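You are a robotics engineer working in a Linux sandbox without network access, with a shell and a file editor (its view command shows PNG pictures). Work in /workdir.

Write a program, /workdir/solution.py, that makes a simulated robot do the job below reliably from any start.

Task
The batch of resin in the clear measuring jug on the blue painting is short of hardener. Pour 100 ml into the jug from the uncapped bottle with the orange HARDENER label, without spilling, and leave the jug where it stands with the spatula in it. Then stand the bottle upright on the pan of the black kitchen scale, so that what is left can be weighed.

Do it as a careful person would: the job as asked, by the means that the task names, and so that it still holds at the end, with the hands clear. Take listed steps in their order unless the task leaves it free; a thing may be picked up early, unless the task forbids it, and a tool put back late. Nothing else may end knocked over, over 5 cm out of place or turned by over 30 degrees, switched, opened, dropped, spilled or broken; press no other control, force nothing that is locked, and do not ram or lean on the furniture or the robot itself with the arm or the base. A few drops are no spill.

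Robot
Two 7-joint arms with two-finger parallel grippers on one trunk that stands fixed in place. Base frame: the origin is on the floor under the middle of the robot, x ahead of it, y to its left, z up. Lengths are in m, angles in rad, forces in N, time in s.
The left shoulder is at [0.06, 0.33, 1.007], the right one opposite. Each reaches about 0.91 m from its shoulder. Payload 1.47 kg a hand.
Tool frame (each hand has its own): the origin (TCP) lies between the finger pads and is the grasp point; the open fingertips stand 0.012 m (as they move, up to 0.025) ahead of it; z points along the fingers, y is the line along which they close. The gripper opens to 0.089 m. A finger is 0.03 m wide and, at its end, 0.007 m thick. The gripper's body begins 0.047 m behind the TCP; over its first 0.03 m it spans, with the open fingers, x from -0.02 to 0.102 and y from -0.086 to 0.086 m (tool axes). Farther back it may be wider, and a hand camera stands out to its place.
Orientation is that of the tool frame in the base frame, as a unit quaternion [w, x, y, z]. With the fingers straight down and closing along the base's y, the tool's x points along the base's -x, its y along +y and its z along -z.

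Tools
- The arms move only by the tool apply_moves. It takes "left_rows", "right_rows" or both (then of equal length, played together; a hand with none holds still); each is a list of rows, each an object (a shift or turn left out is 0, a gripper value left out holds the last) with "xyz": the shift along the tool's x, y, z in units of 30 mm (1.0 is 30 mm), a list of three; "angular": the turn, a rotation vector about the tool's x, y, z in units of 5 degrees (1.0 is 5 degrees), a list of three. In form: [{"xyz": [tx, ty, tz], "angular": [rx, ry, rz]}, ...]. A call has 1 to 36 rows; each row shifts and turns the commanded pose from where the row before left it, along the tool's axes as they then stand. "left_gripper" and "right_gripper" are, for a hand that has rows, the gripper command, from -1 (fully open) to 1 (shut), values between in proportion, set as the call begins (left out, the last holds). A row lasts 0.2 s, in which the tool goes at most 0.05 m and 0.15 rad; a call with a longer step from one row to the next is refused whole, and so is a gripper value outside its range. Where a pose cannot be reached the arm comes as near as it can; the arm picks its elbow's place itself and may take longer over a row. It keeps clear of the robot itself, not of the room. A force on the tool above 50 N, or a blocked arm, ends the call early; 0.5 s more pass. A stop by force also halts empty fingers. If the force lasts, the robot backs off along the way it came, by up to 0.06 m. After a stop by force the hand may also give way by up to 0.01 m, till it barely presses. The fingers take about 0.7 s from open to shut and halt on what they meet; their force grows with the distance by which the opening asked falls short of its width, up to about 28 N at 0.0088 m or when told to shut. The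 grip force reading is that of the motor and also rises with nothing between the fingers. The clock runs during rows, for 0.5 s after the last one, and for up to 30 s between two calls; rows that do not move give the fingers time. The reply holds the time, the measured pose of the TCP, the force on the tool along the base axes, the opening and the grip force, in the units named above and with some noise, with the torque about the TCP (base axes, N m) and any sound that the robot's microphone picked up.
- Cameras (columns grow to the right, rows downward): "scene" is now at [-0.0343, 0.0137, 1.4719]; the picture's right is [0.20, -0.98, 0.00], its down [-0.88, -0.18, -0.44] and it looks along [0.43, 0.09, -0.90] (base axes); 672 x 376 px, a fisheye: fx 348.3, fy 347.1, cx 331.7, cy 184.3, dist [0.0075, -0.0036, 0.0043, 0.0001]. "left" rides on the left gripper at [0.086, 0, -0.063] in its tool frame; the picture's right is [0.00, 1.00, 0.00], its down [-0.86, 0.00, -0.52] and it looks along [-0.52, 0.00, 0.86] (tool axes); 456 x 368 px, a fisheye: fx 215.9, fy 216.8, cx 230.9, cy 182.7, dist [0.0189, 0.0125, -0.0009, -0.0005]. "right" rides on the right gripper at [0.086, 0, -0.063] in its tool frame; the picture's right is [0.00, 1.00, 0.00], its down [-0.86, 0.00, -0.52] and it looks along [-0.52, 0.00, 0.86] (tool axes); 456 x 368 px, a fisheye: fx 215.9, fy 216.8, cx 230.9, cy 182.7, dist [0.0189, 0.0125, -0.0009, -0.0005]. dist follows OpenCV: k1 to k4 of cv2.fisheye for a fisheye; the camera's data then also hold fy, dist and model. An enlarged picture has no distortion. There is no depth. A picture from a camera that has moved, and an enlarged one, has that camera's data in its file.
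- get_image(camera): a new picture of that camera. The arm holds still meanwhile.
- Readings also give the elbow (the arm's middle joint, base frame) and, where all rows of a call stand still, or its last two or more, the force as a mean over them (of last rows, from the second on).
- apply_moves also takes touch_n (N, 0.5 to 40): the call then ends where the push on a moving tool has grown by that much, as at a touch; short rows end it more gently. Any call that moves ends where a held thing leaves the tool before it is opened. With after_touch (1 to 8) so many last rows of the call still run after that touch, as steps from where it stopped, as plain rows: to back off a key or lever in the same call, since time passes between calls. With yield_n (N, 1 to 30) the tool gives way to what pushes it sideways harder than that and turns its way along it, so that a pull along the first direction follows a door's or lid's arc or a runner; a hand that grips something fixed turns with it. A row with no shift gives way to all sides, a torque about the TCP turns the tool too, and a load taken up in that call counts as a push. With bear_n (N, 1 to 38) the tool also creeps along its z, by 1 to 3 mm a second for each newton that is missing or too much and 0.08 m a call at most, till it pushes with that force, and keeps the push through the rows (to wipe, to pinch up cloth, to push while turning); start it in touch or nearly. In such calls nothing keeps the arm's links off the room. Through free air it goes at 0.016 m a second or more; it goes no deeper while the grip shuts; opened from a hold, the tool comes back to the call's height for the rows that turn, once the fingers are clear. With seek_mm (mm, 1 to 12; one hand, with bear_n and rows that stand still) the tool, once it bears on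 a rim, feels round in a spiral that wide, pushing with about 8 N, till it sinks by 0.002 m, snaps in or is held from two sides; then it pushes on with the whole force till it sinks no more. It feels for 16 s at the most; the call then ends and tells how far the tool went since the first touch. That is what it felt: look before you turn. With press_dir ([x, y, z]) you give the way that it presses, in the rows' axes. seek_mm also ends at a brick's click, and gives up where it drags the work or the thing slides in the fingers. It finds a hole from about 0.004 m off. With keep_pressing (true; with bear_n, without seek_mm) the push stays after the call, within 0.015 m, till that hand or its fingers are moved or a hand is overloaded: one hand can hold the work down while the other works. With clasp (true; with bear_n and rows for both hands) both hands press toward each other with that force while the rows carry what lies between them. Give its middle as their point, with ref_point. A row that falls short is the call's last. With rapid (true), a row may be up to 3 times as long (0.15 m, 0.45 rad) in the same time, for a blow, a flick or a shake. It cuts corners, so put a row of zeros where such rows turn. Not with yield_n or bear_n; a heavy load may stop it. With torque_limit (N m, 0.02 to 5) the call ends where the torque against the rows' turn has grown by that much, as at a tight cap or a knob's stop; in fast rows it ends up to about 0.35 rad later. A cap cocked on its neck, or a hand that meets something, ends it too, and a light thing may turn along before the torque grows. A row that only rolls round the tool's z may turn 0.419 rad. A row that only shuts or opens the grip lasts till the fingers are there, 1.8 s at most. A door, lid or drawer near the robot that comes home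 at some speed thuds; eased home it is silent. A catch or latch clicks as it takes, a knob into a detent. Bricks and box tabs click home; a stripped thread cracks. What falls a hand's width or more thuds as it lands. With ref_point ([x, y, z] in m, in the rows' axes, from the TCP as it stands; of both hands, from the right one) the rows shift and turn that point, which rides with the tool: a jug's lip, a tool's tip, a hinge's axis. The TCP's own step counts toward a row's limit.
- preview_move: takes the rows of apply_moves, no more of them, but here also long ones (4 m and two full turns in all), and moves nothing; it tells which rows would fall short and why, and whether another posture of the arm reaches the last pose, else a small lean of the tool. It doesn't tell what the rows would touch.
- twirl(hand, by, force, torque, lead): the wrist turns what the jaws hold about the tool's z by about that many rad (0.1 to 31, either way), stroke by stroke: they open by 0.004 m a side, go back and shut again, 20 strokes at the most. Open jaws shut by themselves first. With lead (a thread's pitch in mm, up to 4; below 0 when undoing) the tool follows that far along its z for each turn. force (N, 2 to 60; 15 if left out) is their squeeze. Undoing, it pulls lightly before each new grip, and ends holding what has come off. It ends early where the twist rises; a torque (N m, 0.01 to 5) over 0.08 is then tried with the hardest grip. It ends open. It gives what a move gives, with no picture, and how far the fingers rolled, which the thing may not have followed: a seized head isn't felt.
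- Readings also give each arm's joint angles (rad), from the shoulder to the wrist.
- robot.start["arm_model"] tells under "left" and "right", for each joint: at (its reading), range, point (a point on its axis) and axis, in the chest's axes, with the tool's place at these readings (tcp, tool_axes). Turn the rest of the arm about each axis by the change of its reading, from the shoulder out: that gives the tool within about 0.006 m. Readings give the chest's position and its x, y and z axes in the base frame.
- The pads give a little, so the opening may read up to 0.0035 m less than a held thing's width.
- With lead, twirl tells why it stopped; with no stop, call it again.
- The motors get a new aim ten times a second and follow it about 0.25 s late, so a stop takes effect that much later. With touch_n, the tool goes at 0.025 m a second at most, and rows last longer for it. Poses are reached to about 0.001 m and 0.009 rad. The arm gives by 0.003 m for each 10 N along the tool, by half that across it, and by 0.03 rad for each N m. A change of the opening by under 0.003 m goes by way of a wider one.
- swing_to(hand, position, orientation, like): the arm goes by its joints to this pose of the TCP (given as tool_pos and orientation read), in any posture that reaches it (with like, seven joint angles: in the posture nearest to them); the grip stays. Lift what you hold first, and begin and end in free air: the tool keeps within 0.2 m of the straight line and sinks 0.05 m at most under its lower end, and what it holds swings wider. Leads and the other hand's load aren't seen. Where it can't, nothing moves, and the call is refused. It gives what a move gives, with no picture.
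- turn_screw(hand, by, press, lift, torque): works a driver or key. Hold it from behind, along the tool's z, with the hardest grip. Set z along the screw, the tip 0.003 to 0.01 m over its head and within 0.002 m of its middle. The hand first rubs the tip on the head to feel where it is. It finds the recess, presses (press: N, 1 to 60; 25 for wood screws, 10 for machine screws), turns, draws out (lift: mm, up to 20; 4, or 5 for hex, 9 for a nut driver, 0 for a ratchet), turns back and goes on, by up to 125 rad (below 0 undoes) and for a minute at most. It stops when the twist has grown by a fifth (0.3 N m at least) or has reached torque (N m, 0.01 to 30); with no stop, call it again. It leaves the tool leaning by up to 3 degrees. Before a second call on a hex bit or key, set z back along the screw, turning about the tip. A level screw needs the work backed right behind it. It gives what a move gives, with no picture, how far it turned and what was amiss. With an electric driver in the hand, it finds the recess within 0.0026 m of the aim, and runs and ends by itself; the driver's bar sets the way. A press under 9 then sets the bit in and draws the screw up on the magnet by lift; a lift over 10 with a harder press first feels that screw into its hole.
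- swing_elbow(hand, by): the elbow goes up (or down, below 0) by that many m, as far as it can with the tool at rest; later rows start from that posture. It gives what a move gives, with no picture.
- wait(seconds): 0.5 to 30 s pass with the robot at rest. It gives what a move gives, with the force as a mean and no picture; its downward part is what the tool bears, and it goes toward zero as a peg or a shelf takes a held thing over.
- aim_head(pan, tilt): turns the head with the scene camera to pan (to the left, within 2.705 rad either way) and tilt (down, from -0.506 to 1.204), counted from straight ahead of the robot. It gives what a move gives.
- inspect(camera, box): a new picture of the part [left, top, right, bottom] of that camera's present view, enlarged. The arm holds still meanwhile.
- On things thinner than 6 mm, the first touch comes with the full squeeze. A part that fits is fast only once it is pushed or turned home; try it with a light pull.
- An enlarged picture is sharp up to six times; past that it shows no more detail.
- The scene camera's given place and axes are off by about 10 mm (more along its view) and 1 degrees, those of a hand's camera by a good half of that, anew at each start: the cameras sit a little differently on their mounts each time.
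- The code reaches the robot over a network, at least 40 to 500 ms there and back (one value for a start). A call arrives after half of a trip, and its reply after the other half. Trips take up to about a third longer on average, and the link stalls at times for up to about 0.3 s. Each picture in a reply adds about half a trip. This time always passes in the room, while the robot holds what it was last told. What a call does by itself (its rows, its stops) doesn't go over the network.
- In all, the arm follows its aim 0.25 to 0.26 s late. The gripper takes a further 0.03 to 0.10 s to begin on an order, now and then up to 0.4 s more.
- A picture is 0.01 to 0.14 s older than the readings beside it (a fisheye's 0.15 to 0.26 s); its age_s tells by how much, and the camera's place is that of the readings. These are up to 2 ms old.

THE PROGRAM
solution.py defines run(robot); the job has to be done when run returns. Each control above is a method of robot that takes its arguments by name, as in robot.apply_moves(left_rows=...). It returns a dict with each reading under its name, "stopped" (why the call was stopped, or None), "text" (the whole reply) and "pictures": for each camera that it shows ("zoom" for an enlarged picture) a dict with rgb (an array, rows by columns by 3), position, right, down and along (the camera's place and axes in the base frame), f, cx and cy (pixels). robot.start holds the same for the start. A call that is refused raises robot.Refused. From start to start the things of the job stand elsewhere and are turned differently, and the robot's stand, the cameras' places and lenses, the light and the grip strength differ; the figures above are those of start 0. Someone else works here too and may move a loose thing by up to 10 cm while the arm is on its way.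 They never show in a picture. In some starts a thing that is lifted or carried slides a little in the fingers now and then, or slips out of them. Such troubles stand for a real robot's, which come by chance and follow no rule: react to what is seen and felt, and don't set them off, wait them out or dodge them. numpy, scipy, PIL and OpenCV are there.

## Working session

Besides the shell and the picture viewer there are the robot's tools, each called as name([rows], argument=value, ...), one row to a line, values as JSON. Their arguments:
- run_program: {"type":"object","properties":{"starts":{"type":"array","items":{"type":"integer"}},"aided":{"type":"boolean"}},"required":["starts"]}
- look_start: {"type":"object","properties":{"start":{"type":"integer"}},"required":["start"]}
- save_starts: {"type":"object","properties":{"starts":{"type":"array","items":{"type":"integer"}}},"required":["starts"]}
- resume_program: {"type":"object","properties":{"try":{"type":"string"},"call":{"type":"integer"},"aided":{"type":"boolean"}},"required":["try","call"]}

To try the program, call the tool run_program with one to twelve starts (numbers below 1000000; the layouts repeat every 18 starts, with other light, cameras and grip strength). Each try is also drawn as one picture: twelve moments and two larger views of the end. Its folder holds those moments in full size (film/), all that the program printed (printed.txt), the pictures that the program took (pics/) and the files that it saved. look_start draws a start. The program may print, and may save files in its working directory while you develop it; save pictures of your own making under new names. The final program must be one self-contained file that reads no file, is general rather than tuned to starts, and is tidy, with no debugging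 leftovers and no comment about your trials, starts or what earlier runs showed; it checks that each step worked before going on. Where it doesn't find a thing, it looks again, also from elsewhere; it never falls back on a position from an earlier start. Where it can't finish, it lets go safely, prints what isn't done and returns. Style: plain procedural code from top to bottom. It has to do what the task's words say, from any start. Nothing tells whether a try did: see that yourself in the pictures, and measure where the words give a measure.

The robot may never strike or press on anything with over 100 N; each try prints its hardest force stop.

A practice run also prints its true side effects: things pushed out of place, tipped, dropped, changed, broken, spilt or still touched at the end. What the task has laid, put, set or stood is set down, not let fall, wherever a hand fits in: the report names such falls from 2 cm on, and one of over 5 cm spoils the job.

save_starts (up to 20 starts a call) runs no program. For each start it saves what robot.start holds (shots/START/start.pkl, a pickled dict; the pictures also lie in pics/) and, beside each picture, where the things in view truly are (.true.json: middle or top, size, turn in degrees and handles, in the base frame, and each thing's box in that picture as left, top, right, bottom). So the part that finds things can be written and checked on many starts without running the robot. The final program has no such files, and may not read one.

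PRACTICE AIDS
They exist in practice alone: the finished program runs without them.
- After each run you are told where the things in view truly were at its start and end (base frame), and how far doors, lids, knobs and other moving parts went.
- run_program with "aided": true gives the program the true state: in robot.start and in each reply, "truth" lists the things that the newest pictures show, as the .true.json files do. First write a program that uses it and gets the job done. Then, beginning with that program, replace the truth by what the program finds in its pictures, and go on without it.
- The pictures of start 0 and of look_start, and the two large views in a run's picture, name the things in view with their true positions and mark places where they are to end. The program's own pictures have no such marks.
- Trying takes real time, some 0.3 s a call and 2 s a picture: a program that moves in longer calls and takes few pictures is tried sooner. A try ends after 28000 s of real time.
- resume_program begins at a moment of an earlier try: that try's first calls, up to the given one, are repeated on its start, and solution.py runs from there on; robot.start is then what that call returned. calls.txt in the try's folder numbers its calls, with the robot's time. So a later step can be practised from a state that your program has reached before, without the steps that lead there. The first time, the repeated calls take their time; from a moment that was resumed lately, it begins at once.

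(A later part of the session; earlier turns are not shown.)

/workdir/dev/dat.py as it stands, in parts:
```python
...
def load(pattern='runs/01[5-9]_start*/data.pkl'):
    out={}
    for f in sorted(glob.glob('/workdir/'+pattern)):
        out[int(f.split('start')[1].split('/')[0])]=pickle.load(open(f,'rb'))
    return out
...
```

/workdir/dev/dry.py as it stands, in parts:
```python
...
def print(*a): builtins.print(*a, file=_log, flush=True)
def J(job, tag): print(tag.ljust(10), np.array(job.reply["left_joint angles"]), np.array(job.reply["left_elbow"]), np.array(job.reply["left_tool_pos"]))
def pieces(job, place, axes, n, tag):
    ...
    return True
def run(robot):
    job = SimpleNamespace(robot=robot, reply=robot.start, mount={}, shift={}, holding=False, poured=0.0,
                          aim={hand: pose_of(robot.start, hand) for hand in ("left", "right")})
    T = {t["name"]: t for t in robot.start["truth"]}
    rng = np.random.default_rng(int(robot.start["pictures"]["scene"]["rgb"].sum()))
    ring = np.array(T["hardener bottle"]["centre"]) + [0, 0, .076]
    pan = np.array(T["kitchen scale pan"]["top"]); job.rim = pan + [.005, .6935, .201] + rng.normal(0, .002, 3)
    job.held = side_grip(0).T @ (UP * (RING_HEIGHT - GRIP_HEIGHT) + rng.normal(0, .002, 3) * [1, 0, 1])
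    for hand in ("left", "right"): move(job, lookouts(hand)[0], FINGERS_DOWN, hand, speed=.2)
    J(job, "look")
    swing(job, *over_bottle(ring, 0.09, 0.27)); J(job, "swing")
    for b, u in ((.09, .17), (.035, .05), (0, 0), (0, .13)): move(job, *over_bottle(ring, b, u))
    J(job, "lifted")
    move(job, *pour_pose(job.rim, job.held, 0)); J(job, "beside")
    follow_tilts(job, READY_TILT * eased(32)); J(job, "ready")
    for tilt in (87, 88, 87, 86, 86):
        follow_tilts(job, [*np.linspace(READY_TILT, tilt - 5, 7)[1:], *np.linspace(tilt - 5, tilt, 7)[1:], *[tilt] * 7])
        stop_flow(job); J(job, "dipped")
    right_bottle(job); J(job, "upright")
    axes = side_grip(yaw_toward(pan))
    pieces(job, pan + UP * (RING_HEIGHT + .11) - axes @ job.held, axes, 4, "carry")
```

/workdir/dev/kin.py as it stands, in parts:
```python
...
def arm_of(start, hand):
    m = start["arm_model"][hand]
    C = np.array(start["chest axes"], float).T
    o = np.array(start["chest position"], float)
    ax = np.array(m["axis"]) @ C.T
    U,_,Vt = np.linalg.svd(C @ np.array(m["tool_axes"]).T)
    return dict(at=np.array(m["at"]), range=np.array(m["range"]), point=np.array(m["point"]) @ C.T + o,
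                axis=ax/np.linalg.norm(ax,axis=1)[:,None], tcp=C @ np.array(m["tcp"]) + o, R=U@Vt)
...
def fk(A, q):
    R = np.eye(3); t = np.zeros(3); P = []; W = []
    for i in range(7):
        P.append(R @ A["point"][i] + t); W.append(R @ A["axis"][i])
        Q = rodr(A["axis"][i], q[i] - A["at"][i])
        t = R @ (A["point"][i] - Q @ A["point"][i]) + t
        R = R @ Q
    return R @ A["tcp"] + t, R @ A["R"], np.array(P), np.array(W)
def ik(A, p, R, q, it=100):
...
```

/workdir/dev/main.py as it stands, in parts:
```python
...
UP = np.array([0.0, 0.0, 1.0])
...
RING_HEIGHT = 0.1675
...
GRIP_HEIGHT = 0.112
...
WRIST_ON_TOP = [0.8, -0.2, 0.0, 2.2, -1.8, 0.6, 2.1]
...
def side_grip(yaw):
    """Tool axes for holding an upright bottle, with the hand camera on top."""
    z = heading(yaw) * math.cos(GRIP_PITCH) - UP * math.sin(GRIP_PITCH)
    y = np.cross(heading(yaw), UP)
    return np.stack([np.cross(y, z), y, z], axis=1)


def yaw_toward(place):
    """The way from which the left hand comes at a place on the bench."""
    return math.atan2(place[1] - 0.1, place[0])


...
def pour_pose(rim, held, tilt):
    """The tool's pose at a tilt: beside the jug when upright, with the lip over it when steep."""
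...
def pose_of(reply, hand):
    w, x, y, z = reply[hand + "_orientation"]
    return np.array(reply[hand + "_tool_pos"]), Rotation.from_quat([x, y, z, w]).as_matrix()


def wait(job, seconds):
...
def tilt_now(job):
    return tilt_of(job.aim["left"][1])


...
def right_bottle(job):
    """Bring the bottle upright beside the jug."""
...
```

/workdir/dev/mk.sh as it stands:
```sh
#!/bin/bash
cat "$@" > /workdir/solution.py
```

run_program(starts=[37,1,0], aided=true)

```text
start 37: the program ran to its end; ended at 87 s after 29 calls; force stops 0; side effects: none; picture: runs/021_start37/film.png
truly, at the start (base frame, m): hardener bottle middle [0.515, -0.123, 0.951], turned 72.0 degrees; measuring jug middle [0.491, 0.341, 1.009], turned -90.0 degrees; kitchen scale pan top [0.488, -0.37, 0.878], turned -90.0 degrees; silicone spatula middle [0.526, 0.312, 1.048], turned -106.0 degrees; mixing cup middle [0.4, -0.2, 0.906], turned -90.0 degrees; stand cup middle [0.399, 0.127, 0.89], turned -70.0 degrees
truly, at the end (base frame, m): hardener bottle middle [0.515, -0.123, 0.951], turned 72.0 degrees; measuring jug middle [0.491, 0.341, 1.009], turned -90.0 degrees; kitchen scale pan top [0.488, -0.37, 0.878], turned -90.0 degrees; lid middle [0.47, -0.55, 1.038], turned -115.0 degrees; kitchen scale middle [0.47, -0.37, 0.869], turned -90.0 degrees; resin bottle middle [0.47, -0.55, 0.951], turned -115.0 degrees; kitchen scale tare button middle [0.384, -0.425, 0.879], slid to -0.0 (shut 0.0, open 0.002); mixing cup middle [0.4, -0.2, 0.906], turned -90.0 degrees; lid middle [0.37, -0.5, 0.868], turned -90.0 degrees; dial middle [0.65, -0.57, 0.908], turned to 0.0 degrees (shut 0.0, open 355.0); microfibre cloth middle [0.664, -0.228, 0.863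], its own corners [[0.603, -0.163, 0.863], [0.601, -0.283, 0.866], [0.721, -0.292, 0.863], [0.723, -0.171, 0.863]], 100% lying open; kitchen timer middle [0.65, -0.57, 0.877], turned -110.0 degrees; mixing cup middle [0.62, -0.1, 0.906], turned -90.0 degrees; heat gun middle [0.77, -0.255, 0.889], turned -90.0 degrees; lid middle [0.62, -0.68, 0.953], turned -120.0 degrees; resin tint bottle middle [0.62, -0.68, 0.909], turned -120.0 degrees
truly, parts that move: kitchen scale tare button slides from 0 (shut) to 2 (open) mm: -0 at the start, -0 to -0 on the way, -0 at the end; fourth drawer slides from 0 (shut) to 360 (open) mm: 0 at the start, 0 to 0 on the way, 0 at the end; alcohol spray bottle trigger turns from 0 (shut) to 20 (open) degrees: -0 at the start, -0 to -0 on the way, -0 at the end; dial turns from 0 (shut) to 355 (open) degrees: 0 at the start, 0 to 0 on the way, 0 at the end

start 1: the program ran to its end; ended at 89 s after 29 calls; force stops 0; side effects: none; picture: runs/021_start1/film.png
truly, at the start (base frame, m): hardener bottle middle [0.515, -0.123, 0.951], turned 72.0 degrees; measuring jug middle [0.491, 0.341, 1.009], turned -90.0 degrees; kitchen scale pan top [0.488, -0.37, 0.878], turned -90.0 degrees; silicone spatula middle [0.526, 0.312, 1.048], turned -106.0 degrees; mixing cup middle [0.4, -0.2, 0.906], turned -90.0 degrees; stand cup middle [0.399, 0.127, 0.89], turned -70.0 degrees
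truly, at the end (base frame, m): hardener bottle middle [0.515, -0.123, 0.951], turned 72.0 degrees; measuring jug middle [0.491, 0.341, 1.009], turned -90.0 degrees; kitchen scale pan top [0.488, -0.37, 0.878], turned -90.0 degrees; lid middle [0.47, -0.55, 1.038], turned -115.0 degrees; kitchen scale middle [0.47, -0.37, 0.869], turned -90.0 degrees; resin bottle middle [0.47, -0.55, 0.951], turned -115.0 degrees; kitchen scale tare button middle [0.384, -0.425, 0.879], slid to -0.0 (shut 0.0, open 0.002); mixing cup middle [0.4, -0.2, 0.906], turned -90.0 degrees; lid middle [0.37, -0.5, 0.868], turned -90.0 degrees; dial middle [0.65, -0.57, 0.908], turned to 0.0 degrees (shut 0.0, open 355.0); microfibre cloth middle [0.664, -0.228, 0.863], its own corners [[0.603, -0.163, 0.863], [0.601, -0.283, 0.866], [0.721, -0.292, 0.863], [0.723, -0.171, 0.863]], 100% lying open; kitchen timer middle [0.65, -0.57, 0.877], turned -110.0 degrees; mixing cup middle [0.62, -0.1, 0.906], turned -90.0 degrees; lid middle [0.62, -0.68, 0.953], turned -120.0 degrees; heat gun middle [0.77, -0.255, 0.889], turned -90.0 degrees; resin tint bottle middle [0.62, -0.68, 0.909], turned -120.0 degrees
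truly, parts that move: kitchen scale tare button slides from 0 (shut) to 2 (open) mm: -0 at the start, -0 to -0 on the way, -0 at the end; fourth drawer slides from 0 (shut) to 360 (open) mm: 0 at the start, 0 to 0 on the way, 0 at the end; alcohol spray bottle trigger turns from 0 (shut) to 20 (open) degrees: -0 at the start, -0 to -0 on the way, -0 at the end; dial turns from 0 (shut) to 355 (open) degrees: 0 at the start, 0 to 0 on the way, 0 at the end

start 0: the program ran to its end; ended at 93 s after 29 calls; force stops 0; side effects: none; picture: runs/021_start0/film.png
truly, at the start (base frame, m): hardener bottle middle [0.563, -0.112, 0.951], turned 72.0 degrees; measuring jug middle [0.541, 0.391, 1.009], turned -90.0 degrees; kitchen scale pan top [0.538, -0.32, 0.878], turned -90.0 degrees; mixing cup middle [0.45, -0.15, 0.906], turned -90.0 degrees; stand cup middle [0.449, 0.177, 0.89], turned -70.0 degrees; silicone spatula middle [0.576, 0.362, 1.048], turned -106.0 degrees
truly, at the end (base frame, m): hardener bottle middle [0.563, -0.112, 0.951], turned 72.0 degrees; measuring jug middle [0.541, 0.391, 1.009], turned -90.0 degrees; kitchen scale pan top [0.538, -0.32, 0.878], turned -90.0 degrees; lid middle [0.52, -0.5, 1.038], turned -115.0 degrees; kitchen scale middle [0.52, -0.32, 0.869], turned -90.0 degrees; resin bottle middle [0.52, -0.5, 0.951], turned -115.0 degrees; mixing cup middle [0.45, -0.15, 0.906], turned -90.0 degrees; lid middle [0.42, -0.45, 0.868], turned -90.0 degrees; dial middle [0.7, -0.52, 0.908], turned to 0.0 degrees (shut 0.0, open 355.0); microfibre cloth middle [0.714, -0.178, 0.863], its own corners [[0.653, -0.113, 0.863], [0.651, -0.233, 0.866], [0.771, -0.242, 0.863], [0.773, -0.121, 0.863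]], 100% lying open; kitchen timer middle [0.7, -0.52, 0.877], turned -110.0 degrees; mixing cup middle [0.67, -0.05, 0.906], turned -90.0 degrees; heat gun middle [0.82, -0.205, 0.889], turned -90.0 degrees; lid middle [0.67, -0.63, 0.953], turned -120.0 degrees; resin tint bottle middle [0.67, -0.63, 0.909], turned -120.0 degrees; fifth drawer middle [0.538, -0.463, 0.719], slid to 0.0 (shut 0.0, open 0.36)
truly, parts that move: fourth drawer slides from 0 (shut) to 360 (open) mm: 0 at the start, 0 to 0 on the way, 0 at the end; alcohol spray bottle trigger turns from 0 (shut) to 20 (open) degrees: -0 at the start, -0 to -0 on the way, -0 at the end; dial turns from 0 (shut) to 355 (open) degrees: 0 at the start, 0 to 0 on the way, 0 at the end; fifth drawer slides from 0 (shut) to 360 (open) mm: 0 at the start, 0 to 0 on the way, 0 at the end
```

```bash
cd /workdir; for d in runs/021_*; do echo == $d; cat $d/log.txt; done
```

```text
== runs/021_start0
look       [ 0.95 -0.73 -0.48  1.47 -0.42  2.29 -2.85] [-0.01  0.47  1.26] [0.27 0.42 1.29]
swing      [ 1.54 -0.22 -0.57  1.88 -1.02  0.71  1.12] [0.09 0.35 1.31] [ 0.48 -0.08  1.24]
lifted     [ 1.25  0.16 -0.55  1.88 -1.11  0.28  1.34] [0.12 0.25 1.29] [ 0.56 -0.11  1.1 ]
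beside     [ 1.16 -0.84 -0.46  2.35 -1.15  0.82  0.99] [0.01 0.51 1.24] [0.47 0.17 1.22]
ready      [ 1.14 -1.33 -1.15  2.64 -1.12  0.15  1.3 ] [-0.02  0.6   1.1 ] [0.49 0.28 1.16]
dipped     [ 1.15 -1.34 -1.14  2.63 -1.13  0.17  1.31] [-0.01  0.61  1.1 ] [0.49 0.28 1.16]
dipped     [ 1.14 -1.34 -1.15  2.63 -1.13  0.17  1.31] [-0.01  0.6   1.1 ] [0.49 0.28 1.16]
dipped     [ 1.15 -1.35 -1.15  2.63 -1.16  0.18  1.33] [-0.01  0.61  1.09] [0.49 0.28 1.16]
dipped     [ 1.15 -1.35 -1.14  2.63 -1.15  0.18  1.33] [-0.01  0.61  1.09] [0.49 0.28 1.16]
dipped     [ 1.15 -1.35 -1.15  2.63 -1.16  0.18  1.32] [-0.01  0.61  1.09] [0.49 0.28 1.16]
upright    [ 1.18 -0.85 -0.47  2.35 -1.16  0.84  0.99] [0.01 0.52 1.23] [0.47 0.17 1.23]
carry      [ 1.2  -0.81 -0.47  2.34 -1.16  0.81  1.01] [0.02 0.51 1.24] [0.48 0.15 1.22]
carry      [ 1.24 -0.69 -0.49  2.3  -1.19  0.74  1.09] [0.03 0.48 1.26] [0.48 0.11 1.21]
carry      [ 1.31 -0.5  -0.53  2.22 -1.19  0.63  1.16] [0.06 0.43 1.29] [0.49 0.04 1.19]
carry      [ 1.35 -0.23 -0.55  2.08 -1.14  0.47  1.2 ] [0.08 0.36 1.3 ] [ 0.5  -0.05  1.17]
carry      [ 1.35  0.06 -0.55  1.89 -0.97  0.32  1.14] [0.1  0.28 1.29] [ 0.51 -0.14  1.15]
carry      [ 1.33  0.32 -0.53  1.68 -0.7   0.23  0.95] [0.12 0.21 1.27] [ 0.52 -0.22  1.13]
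carry      [ 1.23  0.5  -0.39  1.47 -0.55  0.23  0.83] [0.14 0.16 1.24] [ 0.53 -0.28  1.11]
carry      [ 1.17  0.61 -0.32  1.32 -0.49  0.26  0.76] [0.16 0.14 1.22] [ 0.54 -0.32  1.1 ]
carry      [ 1.16  0.62 -0.3   1.3  -0.48  0.26  0.74] [0.16 0.14 1.22] [ 0.54 -0.32  1.1 ]
== runs/021_start1
look       [ 1.   -0.74 -0.48  1.46 -0.43  2.31 -2.81] [-0.01  0.48  1.26] [0.27 0.42 1.29]
swing      [ 1.46 -0.29 -0.41  1.96 -1.03  0.75  1.13] [0.08 0.37 1.3 ] [ 0.43 -0.09  1.24]
lifted     [ 1.25  0.07 -0.46  1.96 -1.23  0.33  1.45] [0.1  0.28 1.3 ] [ 0.52 -0.12  1.1 ]
beside     [ 1.21 -0.8  -0.33  2.35 -1.13  0.92  1.13] [0.01 0.5  1.25] [0.43 0.12 1.23]
ready      [ 1.05 -1.21 -1.03  2.73 -1.38  0.04  1.71] [-0.03  0.58  1.14] [0.45 0.23 1.16]
dipped     [ 1.03 -1.18 -1.03  2.73 -1.4   0.02  1.74] [-0.04  0.58  1.14] [0.45 0.23 1.16]
dipped     [ 1.02 -1.17 -1.03  2.73 -1.39 -0.    1.74] [-0.04  0.57  1.15] [0.45 0.22 1.16]
dipped     [ 1.03 -1.18 -1.03  2.73 -1.38  0.01  1.72] [-0.03  0.58  1.14] [0.45 0.23 1.16]
dipped     [ 1.02 -1.17 -1.02  2.74 -1.34 -0.01  1.69] [-0.04  0.57  1.15] [0.45 0.22 1.16]
dipped     [ 1.02 -1.18 -1.02  2.74 -1.33  0.01  1.67] [-0.04  0.58  1.14] [0.45 0.23 1.16]
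upright    [ 1.16 -0.8  -0.3   2.35 -1.1   0.89  1.12] [0.01 0.5  1.25] [0.43 0.12 1.23]
carry      [ 1.19 -0.75 -0.31  2.34 -1.12  0.88  1.15] [0.01 0.49 1.25] [0.43 0.1  1.22]
carry      [ 1.21 -0.62 -0.31  2.29 -1.12  0.79  1.19] [0.03 0.46 1.27] [0.44 0.05 1.21]
carry      [ 1.26 -0.43 -0.34  2.2  -1.14  0.67  1.24] [0.06 0.41 1.29] [ 0.45 -0.02  1.19]
carry      [ 1.27 -0.17 -0.35  2.04 -1.11  0.5   1.26] [0.08 0.34 1.3 ] [ 0.46 -0.11  1.17]
carry      [ 1.26  0.1  -0.34  1.83 -0.98  0.36  1.18] [0.1  0.26 1.29] [ 0.47 -0.2   1.15]
carry      [ 1.26  0.35 -0.33  1.6  -0.79  0.28  1.02] [0.12 0.19 1.26] [ 0.48 -0.28  1.13]
carry      [ 1.16  0.55 -0.21  1.36 -0.65  0.28  0.86] [0.15 0.15 1.23] [ 0.49 -0.34  1.11]
carry      [ 1.13  0.67 -0.15  1.2  -0.59  0.31  0.78] [0.16 0.13 1.2 ] [ 0.49 -0.37  1.11]
carry      [ 1.12  0.68 -0.13  1.18 -0.58  0.31  0.76] [0.16 0.13 1.2 ] [ 0.49 -0.37  1.11]
== runs/021_start37
look       [ 0.94 -0.72 -0.47  1.48 -0.41  2.29 -2.85] [-0.01  0.47  1.25] [0.27 0.42 1.29]
swing      [ 1.44 -0.29 -0.39  1.97 -1.03  0.74  1.14] [0.07 0.37 1.3 ] [ 0.43 -0.09  1.24]
lifted     [ 1.25  0.06 -0.46  1.97 -1.22  0.33  1.43] [0.1  0.28 1.3 ] [ 0.51 -0.12  1.1 ]
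beside     [ 1.22 -0.83 -0.32  2.36 -1.11  0.94  1.11] [0.01 0.51 1.24] [0.43 0.12 1.22]
ready      [ 1.04 -1.26 -1.02  2.75 -1.35  0.09  1.67] [-0.04  0.59  1.12] [0.45 0.23 1.16]
dipped     [ 1.04 -1.26 -1.01  2.75 -1.35  0.1   1.67] [-0.04  0.58  1.12] [0.44 0.23 1.16]
dipped     [ 1.04 -1.26 -1.02  2.76 -1.34  0.09  1.67] [-0.04  0.59  1.12] [0.44 0.23 1.16]
dipped     [ 1.04 -1.26 -1.02  2.76 -1.34  0.08  1.67] [-0.04  0.58  1.13] [0.44 0.23 1.16]
dipped     [ 1.02 -1.24 -1.01  2.76 -1.33  0.07  1.66] [-0.04  0.58  1.13] [0.44 0.23 1.16]
dipped     [ 1.02 -1.24 -1.01  2.77 -1.31  0.06  1.64] [-0.04  0.58  1.13] [0.44 0.23 1.16]
upright    [ 1.18 -0.83 -0.3   2.38 -1.1   0.91  1.11] [0.   0.5  1.24] [0.43 0.12 1.22]
carry      [ 1.2  -0.78 -0.3   2.36 -1.11  0.9   1.14] [0.01 0.49 1.25] [0.43 0.1  1.22]
carry      [ 1.22 -0.65 -0.31  2.32 -1.13  0.8   1.19] [0.02 0.47 1.27] [0.43 0.06 1.21]
carry      [ 1.27 -0.46 -0.34  2.23 -1.15  0.67  1.25] [0.05 0.42 1.29] [ 0.44 -0.02  1.19]
carry      [ 1.28 -0.19 -0.35  2.07 -1.12  0.51  1.27] [0.07 0.34 1.3 ] [ 0.45 -0.1   1.17]
carry      [ 1.27  0.08 -0.34  1.86 -1.02  0.36  1.21] [0.1  0.26 1.29] [ 0.46 -0.19  1.14]
carry      [ 1.27  0.33 -0.34  1.63 -0.81  0.27  1.04] [0.12 0.2  1.27] [ 0.47 -0.27  1.12]
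carry      [ 1.19  0.53 -0.23  1.4  -0.67  0.27  0.89] [0.14 0.15 1.23] [ 0.48 -0.33  1.11]
carry      [ 1.14  0.65 -0.16  1.24 -0.6   0.29  0.8 ] [0.16 0.14 1.21] [ 0.48 -0.37  1.1 ]
carry      [ 1.13  0.67 -0.15  1.22 -0.59  0.29  0.78] [0.16 0.13 1.21] [ 0.48 -0.37  1.1 ]
```

```bash
cd /workdir && for d in runs/017_* runs/018_* runs/020_*; do echo "$d $(grep -m1 '  rim' $d/log.txt | cut -c1-40)"; grep peak $d/log.txt | sed -n '1p;$p' | sed 's/.*\] \[/   [/'; done; python3 - <<'EOF'
import json,glob
for k in range(18):
    T=json.load(open(glob.glob(f'/workdir/shots/{k}/pics/*scene.true.json')[0]))
    T={t['name']:t for t in (T if isinstance(T,list) else T['things'])}
    print(k, T.get('hardener bottle',{}).get('centre'), T.get('measuring jug',{}).get('centre'), T.get('kitchen scale pan',{}).get('top'))
EOF
```

```text
runs/017_start18   rim 0.29 [ 536.  370. 1086.] err [-7.3
   [1.131, -1.314, -1.264, 2.71, -0.939, -0.087, 1.285] 255.6
   [1.141, -1.304, -1.262, 2.704, -0.925, -0.094, 1.267] 374.2
runs/017_start22   rim 0.35 [ 440.  424. 1079.] err [-3.3
   [0.75, -1.813, -1.164, 2.922, -0.782, 0.374, 1.112] 189.3
   [0.749, -1.822, -1.168, 2.922, -0.787, 0.379, 1.122] 309.7
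runs/017_start23   rim 0.34 [ 534.  377. 1088.] err [-8.6
   [1.182, -1.285, -1.314, 2.642, -1.237, -0.11, 1.553] 193.2
   [1.189, -1.285, -1.319, 2.632, -1.279, -0.112, 1.597] 312.9
runs/017_start26   rim 0.38 [ 535.  424. 1084.] err [-7.6
   [1.122, -1.518, -1.278, 2.655, -0.923, 0.115, 1.166] 187.3
   [1.122, -1.524, -1.281, 2.656, -0.937, 0.113, 1.178] 378.4
runs/017_start28   rim 0.4 [ 537.  422. 1081.] err [-6.4 
   [1.194, -1.714, -1.265, 2.602, -1.271, 0.302, 1.421] 189.5
   [1.194, -1.726, -1.262, 2.602, -1.265, 0.319, 1.398] 382.6
runs/017_start32   rim 0.29 [ 484.  323. 1085.] err [-8.9
   [0.941, -1.052, -1.101, 2.855, -1.079, -0.349, 1.625] 187.5
   [0.934, -1.04, -1.101, 2.841, -1.138, -0.351, 1.677] 304.1
runs/018_start19   rim 0.26 [ 333.  348. 1133.] err [-159
   [0.929, -0.979, -1.107, 2.822, -1.159, -0.407, 1.719] 254.4
   [0.916, -0.958, -1.107, 2.815, -1.194, -0.431, 1.761] 379.7
runs/018_start21   rim 0.27 [ 340.  400. 1106.] err [-153
   [0.995, -1.768, -1.23, 2.758, -1.058, 0.342, 1.276] 261.7
   [0.993, -1.756, -1.223, 2.756, -1.054, 0.34, 1.26] 467.3
runs/018_start30   rim 0.34 [ 533.  426. 1086.] err [-9.7
   [1.108, -1.496, -1.264, 2.663, -0.799, 0.108, 1.066] 188.8
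   [1.112, -1.504, -1.271, 2.662, -0.817, 0.113, 1.063] 383.2
runs/018_start35   rim 0.32 [ 440.  422. 1079.] err [-3. 
   [0.768, -1.812, -1.15, 2.904, -0.771, 0.386, 1.114] 194.2
   [0.738, -1.803, -1.14, 2.927, -0.721, 0.367, 1.094] 297.2
runs/020_start37   rim 0.29 [ 489.  328. 1079.] err [-3.7
   [0.89, -0.866, -1.087, 2.796, -1.216, -0.506, 1.82] 182.6
   [0.867, -0.84, -1.077, 2.779, -1.274, -0.524, 1.871] 542.1
runs/020_start39   rim 0.24 [ 344.  400. 1101.] err [-148
   [0.974, -1.709, -1.22, 2.766, -0.974, 0.295, 1.218] 220.4
   [0.991, -1.707, -1.225, 2.752, -1.004, 0.298, 1.23] 527.4
runs/020_start53   rim 0.33 [ 440.  426. 1080.] err [-3.5
   [0.785, -1.808, -1.178, 2.906, -0.829, 0.37, 1.129] 194.1
   [0.759, -1.826, -1.155, 2.915, -0.806, 0.401, 1.126] 541.8
0 [0.563, -0.112, 0.951] [0.541, 0.391, 1.009] [0.538, -0.32, 0.878]
1 [0.515, -0.123, 0.951] [0.491, 0.341, 1.009] [0.488, -0.37, 0.878]
2 [0.577, -0.136, 0.951] [0.541, 0.391, 1.009] [0.538, -0.32, 0.878]
3 [0.525, 0.064, 0.951] [0.491, 0.441, 1.009] [0.488, -0.27, 0.878]
4 [0.458, -0.049, 0.951] [0.441, 0.441, 1.009] [0.438, -0.27, 0.878]
5 [0.56, -0.069, 0.951] [0.541, 0.391, 1.009] [0.538, -0.32, 0.878]
6 [0.565, -0.08, 0.951] [0.541, 0.441, 1.009] [0.538, -0.27, 0.878]
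7 [0.553, 0.055, 0.951] [0.491, 0.391, 1.009] [0.488, -0.32, 0.878]
8 [0.573, -0.112, 0.951] [0.541, 0.441, 1.009] [0.538, -0.27, 0.878]
9 [0.531, -0.171, 0.951] [0.491, 0.391, 1.009] [0.488, -0.32, 0.878]
10 [0.569, 0.019, 0.951] [0.541, 0.441, 1.009] [0.538, -0.27, 0.878]
11 [0.514, 0.023, 0.951] [0.491, 0.391, 1.009] [0.488, -0.32, 0.878]
12 [0.596, 0.105, 0.951] [0.541, 0.441, 1.009] [0.538, -0.27, 0.878]
13 [0.497, -0.043, 0.951] [0.491, 0.441, 1.009] [0.488, -0.27, 0.878]
14 [0.543, -0.224, 0.951] [0.491, 0.341, 1.009] [0.488, -0.37, 0.878]
15 [0.522, -0.145, 0.951] [0.491, 0.341, 1.009] [0.488, -0.37, 0.878]
16 [0.55, -0.14, 0.951] [0.541, 0.391, 1.009] [0.538, -0.32, 0.878]
17 [0.461, 0.109, 0.951] [0.441, 0.441, 1.009] [0.438, -0.27, 0.878]
```

```bash
cd /workdir && python3 - <<'EOF'
s=open('dev/dry.py').read()
head=s[:s.index('def run(robot):')]
open('dev/dryhead.py','w').write(head)
EOF
cat > dev/r1.py <<'EOF'
def run(robot):
    r = robot.wait(seconds=.5)
    job = SimpleNamespace(robot=robot, reply=r, mount={}, shift={}, holding=True, poured=0.0,
                          aim={hand: pose_of(r, hand) for hand in ("left", "right")})
    job.rim = np.array([.495, .323, 1.079]); pan = np.array([.487, -.378, .878])
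    job.held = side_grip(0).T @ (UP * (RING_HEIGHT - GRIP_HEIGHT) + np.array([-.0001, 0, -.0006]))
    J(job, "ready"); print(pour_pose(job.rim, job.held, 70)[0], tilt_now(job))
    print(r["text"])
    right_bottle(job); J(job, "upright")
    axes = side_grip(yaw_toward(pan))
    pieces(job, pan + UP * (RING_HEIGHT + .11) - axes @ job.held, axes, 4, "carry")
EOF
sh dev/mk.sh dev/main.py dev/dryhead.py dev/r1.py
```

```text
(no output)
```

resume_program(try="020_start37", call=127, aided=true)

```text
start 37: the program ran to its end; ended at 660 s after 8 calls; force stops 0; side effects: hardener bottle is still touched; picture: runs/022_start37/film.png
truly, at the start (base frame, m): hardener bottle middle [0.515, -0.123, 0.951], turned 72.0 degrees; measuring jug middle [0.491, 0.341, 1.009], turned -90.0 degrees; kitchen scale pan top [0.488, -0.37, 0.878], turned -90.0 degrees; silicone spatula middle [0.526, 0.312, 1.048], turned -106.0 degrees; mixing cup middle [0.4, -0.2, 0.906], turned -90.0 degrees; stand cup middle [0.399, 0.127, 0.89], turned -70.0 degrees
truly, at the end (base frame, m): hardener bottle middle [0.47, -0.256, 1.107], turned 68.0 degrees; measuring jug middle [0.491, 0.341, 1.009], turned -90.0 degrees; kitchen scale pan top [0.488, -0.37, 0.878], turned -90.0 degrees; mixing cup middle [0.4, -0.2, 0.906], turned -90.0 degrees; kitchen scale middle [0.47, -0.37, 0.869], turned -90.0 degrees; lid middle [0.47, -0.55, 1.038], turned -115.0 degrees; mixing cup middle [0.62, -0.1, 0.906], turned -90.0 degrees; kitchen scale tare button middle [0.384, -0.425, 0.879], slid to -0.0 (shut 0.0, open 0.002); microfibre cloth middle [0.664, -0.228, 0.863], its own corners [[0.603, -0.163, 0.863], [0.601, -0.283, 0.866], [0.721, -0.292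, 0.863], [0.723, -0.171, 0.863]], 100% lying open; notched spreader middle [0.421, -0.046, 0.861], turned -98.0 degrees; resin bottle middle [0.47, -0.55, 0.951], turned -115.0 degrees; lid middle [0.37, -0.5, 0.868], turned -90.0 degrees; heat gun middle [0.77, -0.255, 0.889], turned -90.0 degrees; mixing cup middle [0.655, 0.023, 0.906], turned -90.0 degrees; dial middle [0.65, -0.57, 0.908], turned to 0.0 degrees (shut 0.0, open 355.0); kitchen timer middle [0.65, -0.57, 0.877], turned -110.0 degrees
truly, parts that move: kitchen scale tare button slides from 0 (shut) to 2 (open) mm: -0 at the start, -0 to -0 on the way, -0 at the end; fourth drawer slides from 0 (shut) to 360 (open) mm: 0 at the start, 0 to 0 on the way, 0 at the end; alcohol spray bottle trigger turns from 0 (shut) to 20 (open) degrees: -0 at the start, -0 to -0 on the way, -0 at the end; dial turns from 0 (shut) to 355 (open) degrees: 0 at the start, 0 to 0 on the way, 0 at the end
```

```bash
cd /workdir; for d in runs/022_*; do echo == $d; cut -c1-200 $d/log.txt; done
```

```text
== runs/022_start37
ready      [ 0.77 -0.81 -0.92  2.6  -1.76 -0.4   2.26] [-0.05  0.49  1.23] [0.45 0.22 1.16]
[0.45 0.23 1.16] 70.17197659437774
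time_s: 644.1
left_tool_pos: [0.4478, 0.2249, 1.1598]
left_orientation: [0.529, 0.734, 0.225, 0.362]
left_ft_force: [0.0, 0.1, -2.8]
left_mean force: [-0.17, 0.12, -2.73]
left_ft_torque: [0.09, -0.04, 0.02]
left_opening: 0.0691
left_finger_force: 27.8
left_joint angles: [0.77, -0.805, -0.918, 2.604, -1.756, -0.398, 2.26]
left_elbow: [-0.0456, 0.4897, 1.2336]
right_tool_pos: [0.2705, -0.4194, 1.2901]
right_orientation: [0.0, 0.0, 1.0, 0.0]
right_ft_force: [0.6, -1.0, 0.2]
right_mean force: [0.28, -0.09, 0.15]
right_ft_torque: [0.0, -0.01, -0.01]
right_opening: 0.0887
right_finger_force: 0.1
right_joint angles: [1.047, -0.754, -0.485, 1.461, -0.45, 2.321, -2.78]
right_elbow: [-0.0045, -0.484, 1.25]
chest position: [-0.0001, 0.0001, 1.0071]
chest axes: [[1.0, 0.0, 0.0], [0.0, 1.0, 0.0], [0.0, 0.0, 1.0]]
head pan, tilt: [0.002, 0.819]
upright    [-0.79 -0.82  0.67  1.93 -2.28 -0.88  2.75] [-0.05  0.17  1.23] [0.43 0.12 1.22]
carry      [-0.81 -0.83  0.71  1.9  -2.27 -0.88  2.77] [-0.04  0.17  1.24] [0.43 0.1  1.22]
carry      [-0.86 -0.83  0.83  1.85 -2.22 -0.86  2.8 ] [-0.04  0.16  1.23] [0.44 0.05 1.21]
carry      [-0.96 -0.86  1.    1.75 -2.11 -0.85  2.81] [-0.02  0.14  1.22] [ 0.45 -0.02  1.19]
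carry      [-1.12 -0.87  1.22  1.55 -2.04 -0.83  2.85] [0.01 0.12 1.21] [ 0.46 -0.11  1.17]
carry      [-1.37 -0.97  1.39  1.22 -1.93 -0.87  2.94] [0.06 0.09 1.18] [ 0.47 -0.2   1.15]
carry!     [-1.63 -1.19  1.17  0.86 -1.55 -1.06  3.06] [0.13 0.07 1.14] [ 0.47 -0.26  1.13]
```

```bash
cd /workdir; cat > dev/k6.py <<'EOF'
from kin import *
exec(open('/workdir/dev/main.py').read())
np.set_printoptions(precision=2, suppress=True, linewidth=220)
s = pickle.load(open('/workdir/shots/1/start.pkl', 'rb')); A = arm_of(s, 'left')
held = side_grip(0).T @ (UP * (RING_HEIGHT - GRIP_HEIGHT))
# recovery swing by joints
a=np.array([-0.79,-0.82,0.67,1.93,-2.28,-0.88,2.75]); b=np.array([1.18,-0.83,-0.3,2.38,-1.1,0.91,1.11])
for t in np.linspace(0,1,9):
    p,R,P,W=fk(A,a+(b-a)*t); up=R@side_grip(0).T@UP
    print(round(t,2),p,'tilt',round(math.degrees(math.acos(up[2]))),P[3])
def family(p,R,q,step):
    out=[]
    for _ in range(40):
        p1,R1,P,W=fk(A,q); J=np.r_[np.cross(W,p1-P).T,W.T]; n=np.linalg.svd(J)[2][-1]
        if out: n*=np.sign(n@ln)
        else: n*=np.sign(n[1])*step
        ln=n; q,ok=ik(A,p,R,q+n*.12)
        if not ok: break
        out.append((q,fk(A,q)[2][3]))
    return out
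for rim in ([.493,.323,1.079],[.543,.373,1.079],[.443,.423,1.079]):
  for tilt in (0,40,70,88):
    p,R=pour_pose(np.array(rim),held,tilt)
    q,ok=ik(A,p,R,[1.1,-1.0,-.5,2.4,-1.1,.8,1.1] if tilt<50 else [1.0,-1.7,-1.2,2.76,-1,.4,1.2])
    F=family(p,R,q,-1)[::-1]+family(p,R,q,1)
    print(rim,tilt,ok)
    for z in (1.28,1.24,1.2,1.15,1.1,1.05,1.0,.95,.9):
        c=[f for f in F if f[1][1]>.33]
        f=min(c,key=lambda f:abs(f[1][2]-z))
        if abs(f[1][2]-z)<.02: print('    ',f[1],f[0])
EOF
cd dev && python3 k6.py
```

```text
0.0 [0.43 0.12 1.22] tilt 1 [-0.05  0.17  1.24]
0.12 [0.42 0.07 1.29] tilt 16 [-0.08  0.21  1.24]
0.25 [0.4  0.05 1.35] tilt 29 [-0.11  0.26  1.24]
0.38 [0.38 0.06 1.41] tilt 39 [-0.12  0.3   1.24]
0.5 [0.38 0.09 1.44] tilt 44 [-0.12  0.36  1.24]
0.62 [0.39 0.11 1.43] tilt 42 [-0.1   0.4   1.24]
0.75 [0.42 0.13 1.39] tilt 33 [-0.08  0.45  1.24]
0.88 [0.43 0.13 1.32] tilt 19 [-0.04  0.48  1.24]
1.0 [0.42 0.12 1.22] tilt 0 [0.01 0.5  1.24]
[0.493, 0.323, 1.079] 0 True
     [-0.13  0.34  1.24] [ 0.14 -0.84  0.37  2.46 -0.1   0.48  0.43]
     [0.14 0.54 1.2 ] [ 1.8  -1.03 -0.53  2.34 -1.44  1.39  1.25]
     [0.23 0.53 1.15] [ 2.18 -1.24 -0.57  2.33 -1.65  1.75  1.26]
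     [0.3  0.49 1.1 ] [ 2.46 -1.41 -0.54  2.34 -1.82  2.04  1.22]
     [0.34 0.41 1.05] [ 2.79 -1.6  -0.45  2.38 -2.1   2.37  1.08]
     [0.36 0.34 1.01] [ 3.03 -1.71 -0.39  2.41 -2.41  2.57  0.89]
[0.493, 0.323, 1.079] 40 True
     [-0.12  0.4   1.23] [ 0.38 -0.88  0.09  2.73  0.76  0.16  0.04]
     [-0.05  0.53  1.2 ] [ 0.95 -1.01 -0.58  2.68 -1.09  0.28  1.42]
     [0.01 0.59 1.15] [ 1.25 -1.2  -0.71  2.64 -1.39  0.57  1.59]
     [0.06 0.61 1.11] [ 1.45 -1.36 -0.74  2.63 -1.51  0.8   1.62]
     [0.13 0.62 1.04] [ 1.7  -1.58 -0.73  2.63 -1.64  1.11  1.62]
     [0.18 0.6  1.  ] [ 1.89 -1.75 -0.68  2.64 -1.74  1.34  1.59]
     [0.23 0.57 0.95] [ 2.09 -1.9  -0.61  2.65 -1.83  1.57  1.55]
[0.493, 0.323, 1.079] 70 True
     [-0.14  0.35  1.23] [ 0.08 -0.9   0.01  2.73  1.66  0.58 -0.52]
     [-0.08  0.51  1.2 ] [ 0.8  -1.03 -0.4   2.75  1.36  0.02 -0.45]
     [-0.05  0.56  1.16] [ 0.97 -1.14 -0.99  2.78 -1.19 -0.05  1.56]
     [-0.02  0.6   1.09] [ 1.13 -1.37 -1.05  2.73 -1.52  0.21  1.78]
     [0.   0.62 1.05] [ 1.22 -1.51 -1.05  2.72 -1.59  0.37  1.79]
     [0.03 0.63 1.01] [ 1.3  -1.66 -1.05  2.73 -1.64  0.53  1.77]
     [0.07 0.62 0.94] [ 1.43 -1.88 -1.01  2.74 -1.71  0.76  1.74]
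     [0.09 0.61 0.91] [ 1.52 -2.   -0.98  2.74 -1.75  0.9   1.72]
[0.493, 0.323, 1.079] 88 True
     [-0.01  0.42  1.28] [ 0.53 -0.5  -0.83  2.74 -1.27 -0.9   2.07]
     [-0.03  0.48  1.25] [ 0.79 -0.71 -1.03  2.77 -1.26 -0.67  1.94]
     [-0.03  0.53  1.21] [ 0.91 -0.9  -1.1   2.81 -1.17 -0.49  1.77]
     [-0.04  0.57  1.15] [ 1.01 -1.16 -1.03  2.93 -0.56 -0.3   1.15]
     [0.01 0.61 1.1 ] [ 1.27 -1.39 -0.7   2.85  1.03 -0.39 -0.19]
     [0.08 0.62 1.05] [ 1.53 -1.57 -0.69  2.77  1.26 -0.66 -0.52]
     [0.14 0.62 1.01] [ 1.73 -1.72 -0.66  2.75  1.27 -0.88 -0.65]
     [0.21 0.58 0.95] [ 2.01 -1.9  -0.57  2.71  1.24 -1.17 -0.79]
[0.543, 0.373, 1.079] 0 True
     [-0.07  0.4   1.26] [ 0.45 -0.7  -0.03  2.42 -0.54  0.45  0.61]
     [-0.    0.5   1.25] [ 1.09 -0.8  -0.44  2.35 -1.11  0.76  0.98]
     [0.09 0.55 1.2 ] [ 1.55 -1.   -0.6   2.32 -1.4   1.12  1.1 ]
     [0.18 0.57 1.14] [ 1.91 -1.23 -0.63  2.32 -1.61  1.48  1.12]
     [0.23 0.55 1.11] [ 2.11 -1.38 -0.61  2.32 -1.73  1.71  1.1 ]
     [0.3  0.5  1.05] [ 2.45 -1.59 -0.51  2.34 -1.97  2.06  1.01]
     [0.34 0.42 1.  ] [ 2.77 -1.76 -0.39  2.38 -2.27  2.35  0.84]
[0.543, 0.373, 1.079] 40 True
     [-0.06  0.47  1.24] [ 0.71 -0.82 -0.46  2.68 -0.02  0.08  0.43]
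     [-0.02  0.54  1.2 ] [ 1.04 -0.99 -0.8   2.58 -1.07  0.26  1.22]
     [0.01 0.59 1.15] [ 1.24 -1.18 -0.87  2.55 -1.34  0.48  1.37]
     [0.05 0.61 1.1 ] [ 1.4  -1.36 -0.88  2.54 -1.48  0.7   1.42]
     [0.1  0.62 1.05] [ 1.56 -1.55 -0.86  2.53 -1.59  0.93  1.43]
     [0.14 0.62 1.  ] [ 1.73 -1.73 -0.8   2.54 -1.69  1.16  1.42]
     [0.19 0.59 0.95] [ 1.91 -1.9  -0.71  2.55 -1.79  1.38  1.38]
[0.543, 0.373, 1.079] 70 True
     [-0.08  0.34  1.27] [ 0.04 -0.67 -0.15  2.58  1.61  0.71 -0.63]
     [-0.07  0.46  1.24] [ 0.62 -0.82 -0.53  2.59  1.4   0.33 -0.6 ]
     [-0.05  0.53  1.2 ] [ 0.92 -1.01 -0.7   2.65  0.98  0.06 -0.32]
     [-0.03  0.58  1.15] [ 1.05 -1.15 -1.04  2.72 -0.49 -0.01  0.83]
     [-0.01  0.6   1.11] [ 1.14 -1.28 -1.16  2.63 -1.12  0.11  1.32]
     [0.01 0.62 1.05] [ 1.25 -1.5  -1.16  2.59 -1.4   0.33  1.49]
     [0.03 0.63 1.01] [ 1.32 -1.64 -1.14  2.58 -1.5   0.47  1.52]
     [0.07 0.62 0.95] [ 1.43 -1.87 -1.08  2.58 -1.6   0.7   1.53]
     [0.09 0.61 0.91] [ 1.51 -2.   -1.03  2.58 -1.66  0.85  1.52]
[0.543, 0.373, 1.079] 88 True
     [-0.08  0.41  1.26] [ 0.36 -0.71 -0.46  2.61  1.74  0.67 -0.63]
     [-0.07  0.46  1.24] [ 0.6  -0.8  -0.62  2.6   1.69  0.49 -0.66]
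     [-0.05  0.53  1.2 ] [ 0.9  -0.99 -0.76  2.59  1.6   0.22 -0.7 ]
     [-0.02  0.58  1.14] [ 1.13 -1.21 -0.83  2.61  1.43 -0.05 -0.65]
     [0.   0.61 1.1 ] [ 1.18 -1.29 -1.31  2.64 -1.27 -0.11  1.6 ]
     [0.02 0.62 1.05] [ 1.25 -1.48 -1.31  2.59 -1.55  0.08  1.79]
     [0.03 0.63 1.  ] [ 1.29 -1.64 -1.28  2.59 -1.61  0.23  1.79]
     [0.04 0.62 0.96] [ 1.34 -1.8  -1.25  2.6  -1.66  0.39  1.77]
     [0.07 0.61 0.9 ] [ 1.41 -2.   -1.2   2.61 -1.71  0.59  1.73]
[0.443, 0.423, 1.079] 0 True
     [-0.01  0.58  1.15] [ 1.23 -1.25 -0.29  2.53 -1.11  1.16  0.96]
     [0.14 0.6  1.1 ] [ 1.8  -1.42 -0.33  2.5  -1.39  1.66  1.1 ]
     [0.29 0.51 1.05] [ 2.44 -1.6  -0.22  2.5  -1.68  2.27  1.12]
     [0.36 0.36 1.02] [ 3.03 -1.71 -0.08  2.56 -2.19  2.8   0.85]
[0.443, 0.423, 1.079] 40 True
     [-0.2   0.37  1.15] [ 0.15 -1.24 -0.1   2.83  0.69  0.55 -0.1 ]
     [-0.15  0.52  1.1 ] [ 0.64 -1.4  -0.52  2.85 -0.45  0.48  0.7 ]
     [-0.09  0.58  1.05] [ 0.92 -1.56 -0.64  2.8  -0.93  0.68  1.05]
     [-0.03  0.61  1.  ] [ 1.16 -1.73 -0.65  2.77 -1.17  0.92  1.2 ]
     [0.05 0.62 0.95] [ 1.43 -1.91 -0.58  2.74 -1.34  1.21  1.29]
[0.443, 0.423, 1.079] 70 True
     [-0.18  0.34  1.18] [-0.02 -1.11 -0.36  2.81  1.14  0.8  -0.34]
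     [-0.19  0.41  1.15] [ 0.23 -1.23 -0.49  2.84  0.9   0.59 -0.18]
     [-0.18  0.48  1.1 ] [ 0.46 -1.4  -0.67  2.89  0.41  0.41  0.17]
     [-0.16  0.53  1.05] [ 0.6  -1.54 -0.84  2.9  -0.14  0.39  0.55]
     [-0.13  0.56  1.  ] [ 0.75 -1.71 -0.98  2.87 -0.68  0.48  0.93]
     [-0.09  0.58  0.94] [ 0.89 -1.89 -1.01  2.83 -0.99  0.65  1.15]
     [-0.06  0.58  0.91] [ 0.97 -2.   -0.99  2.81 -1.11  0.76  1.23]
[0.443, 0.423, 1.079] 88 True
     [-0.17  0.34  1.19] [-0.07 -1.06 -0.43  2.84  1.35  0.91 -0.31]
     [-0.19  0.41  1.15] [ 0.2  -1.21 -0.57  2.86  1.17  0.65 -0.21]
     [-0.18  0.48  1.1 ] [ 0.44 -1.4  -0.71  2.91  0.82  0.41  0.03]
     [-0.17  0.52  1.05] [ 0.55 -1.54 -0.84  2.95  0.37  0.3   0.34]
     [-0.15  0.55  1.  ] [ 0.65 -1.68 -1.04  2.96 -0.29  0.3   0.78]
     [-0.11  0.56  0.95] [ 0.77 -1.85 -1.17  2.91 -0.83  0.41  1.16]
     [-0.09  0.57  0.9 ] [ 0.85 -2.   -1.19  2.88 -1.06  0.55  1.32]
```

```bash
cd /workdir && cat > dev/r2.py <<'EOF'
def run(robot):
    r = robot.wait(seconds=.5)
    job = SimpleNamespace(robot=robot, reply=r, mount={}, shift={}, holding=True, poured=0.0,
                          aim={hand: pose_of(r, hand) for hand in ("left", "right")})
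    job.rim = np.array([.495, .323, 1.079]); pan = np.array([.487, -.378, .878])
    job.held = side_grip(0).T @ (UP * (RING_HEIGHT - GRIP_HEIGHT) + np.array([-.0001, 0, -.0006]))
    J(job, "ready")
    right_bottle(job); J(job, "upright"); print(job.reply["time_s"])
    place, axes = job.aim["left"]
    x, y, z, w = Rotation.from_matrix(axes).as_quat()
    try:
        job.reply = robot.swing_to(hand="left", position=place.tolist(), orientation=[w, x, y, z], like=WRIST_ON_TOP)
        print(job.reply["text"][:600])
    except robot.Refused as e: print("refused", e)
    job.aim["left"] = pose_of(job.reply, "left")
    J(job, "swung")
    axes = side_grip(yaw_toward(pan))
    pieces(job, pan + UP * (RING_HEIGHT + .11) - axes @ job.held, axes, 12, "carry")
EOF
sh dev/mk.sh dev/main.py dev/dryhead.py dev/r2.py
```

```text
(no output)
```

resume_program(try="020_start37", call=127, aided=true)

```text
start 37: the program ran to its end; ended at 657 s after 5 calls; force stops 0; side effects: hardener bottle is still touched; picture: runs/023_start37/film.png
truly, at the start (base frame, m): hardener bottle middle [0.515, -0.123, 0.951], turned 72.0 degrees; measuring jug middle [0.491, 0.341, 1.009], turned -90.0 degrees; kitchen scale pan top [0.488, -0.37, 0.878], turned -90.0 degrees; silicone spatula middle [0.526, 0.312, 1.048], turned -106.0 degrees; mixing cup middle [0.4, -0.2, 0.906], turned -90.0 degrees; stand cup middle [0.399, 0.127, 0.89], turned -70.0 degrees
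truly, at the end (base frame, m): hardener bottle middle [0.475, -0.254, 1.109], turned 63.0 degrees; measuring jug middle [0.491, 0.341, 1.009], turned -90.0 degrees; kitchen scale pan top [0.488, -0.37, 0.878], turned -90.0 degrees; mixing cup middle [0.4, -0.2, 0.906], turned -90.0 degrees; kitchen scale middle [0.47, -0.37, 0.869], turned -90.0 degrees; lid middle [0.47, -0.55, 1.038], turned -115.0 degrees; mixing cup middle [0.62, -0.1, 0.906], turned -90.0 degrees; kitchen scale tare button middle [0.384, -0.425, 0.879], slid to -0.0 (shut 0.0, open 0.002); microfibre cloth middle [0.664, -0.228, 0.863], its own corners [[0.603, -0.163, 0.863], [0.601, -0.283, 0.866], [0.721, -0.292, 0.863], [0.723, -0.171, 0.863]], 100% lying open; notched spreader middle [0.421, -0.046, 0.861], turned -98.0 degrees; resin bottle middle [0.47, -0.55, 0.951], turned -115.0 degrees; lid middle [0.37, -0.5, 0.868], turned -90.0 degrees; heat gun middle [0.77, -0.255, 0.889], turned -90.0 degrees; mixing cup middle [0.655, 0.023, 0.906], turned -90.0 degrees; dial middle [0.65, -0.57, 0.908], turned to 0.0 degrees (shut 0.0, open 355.0); kitchen timer middle [0.65, -0.57, 0.877], turned -110.0 degrees
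truly, parts that move: kitchen scale tare button slides from 0 (shut) to 2 (open) mm: -0 at the start, -0 to -0 on the way, -0 at the end; dial turns from 0 (shut) to 355 (open) degrees: 0 at the start, 0 to 0 on the way, 0 at the end
```

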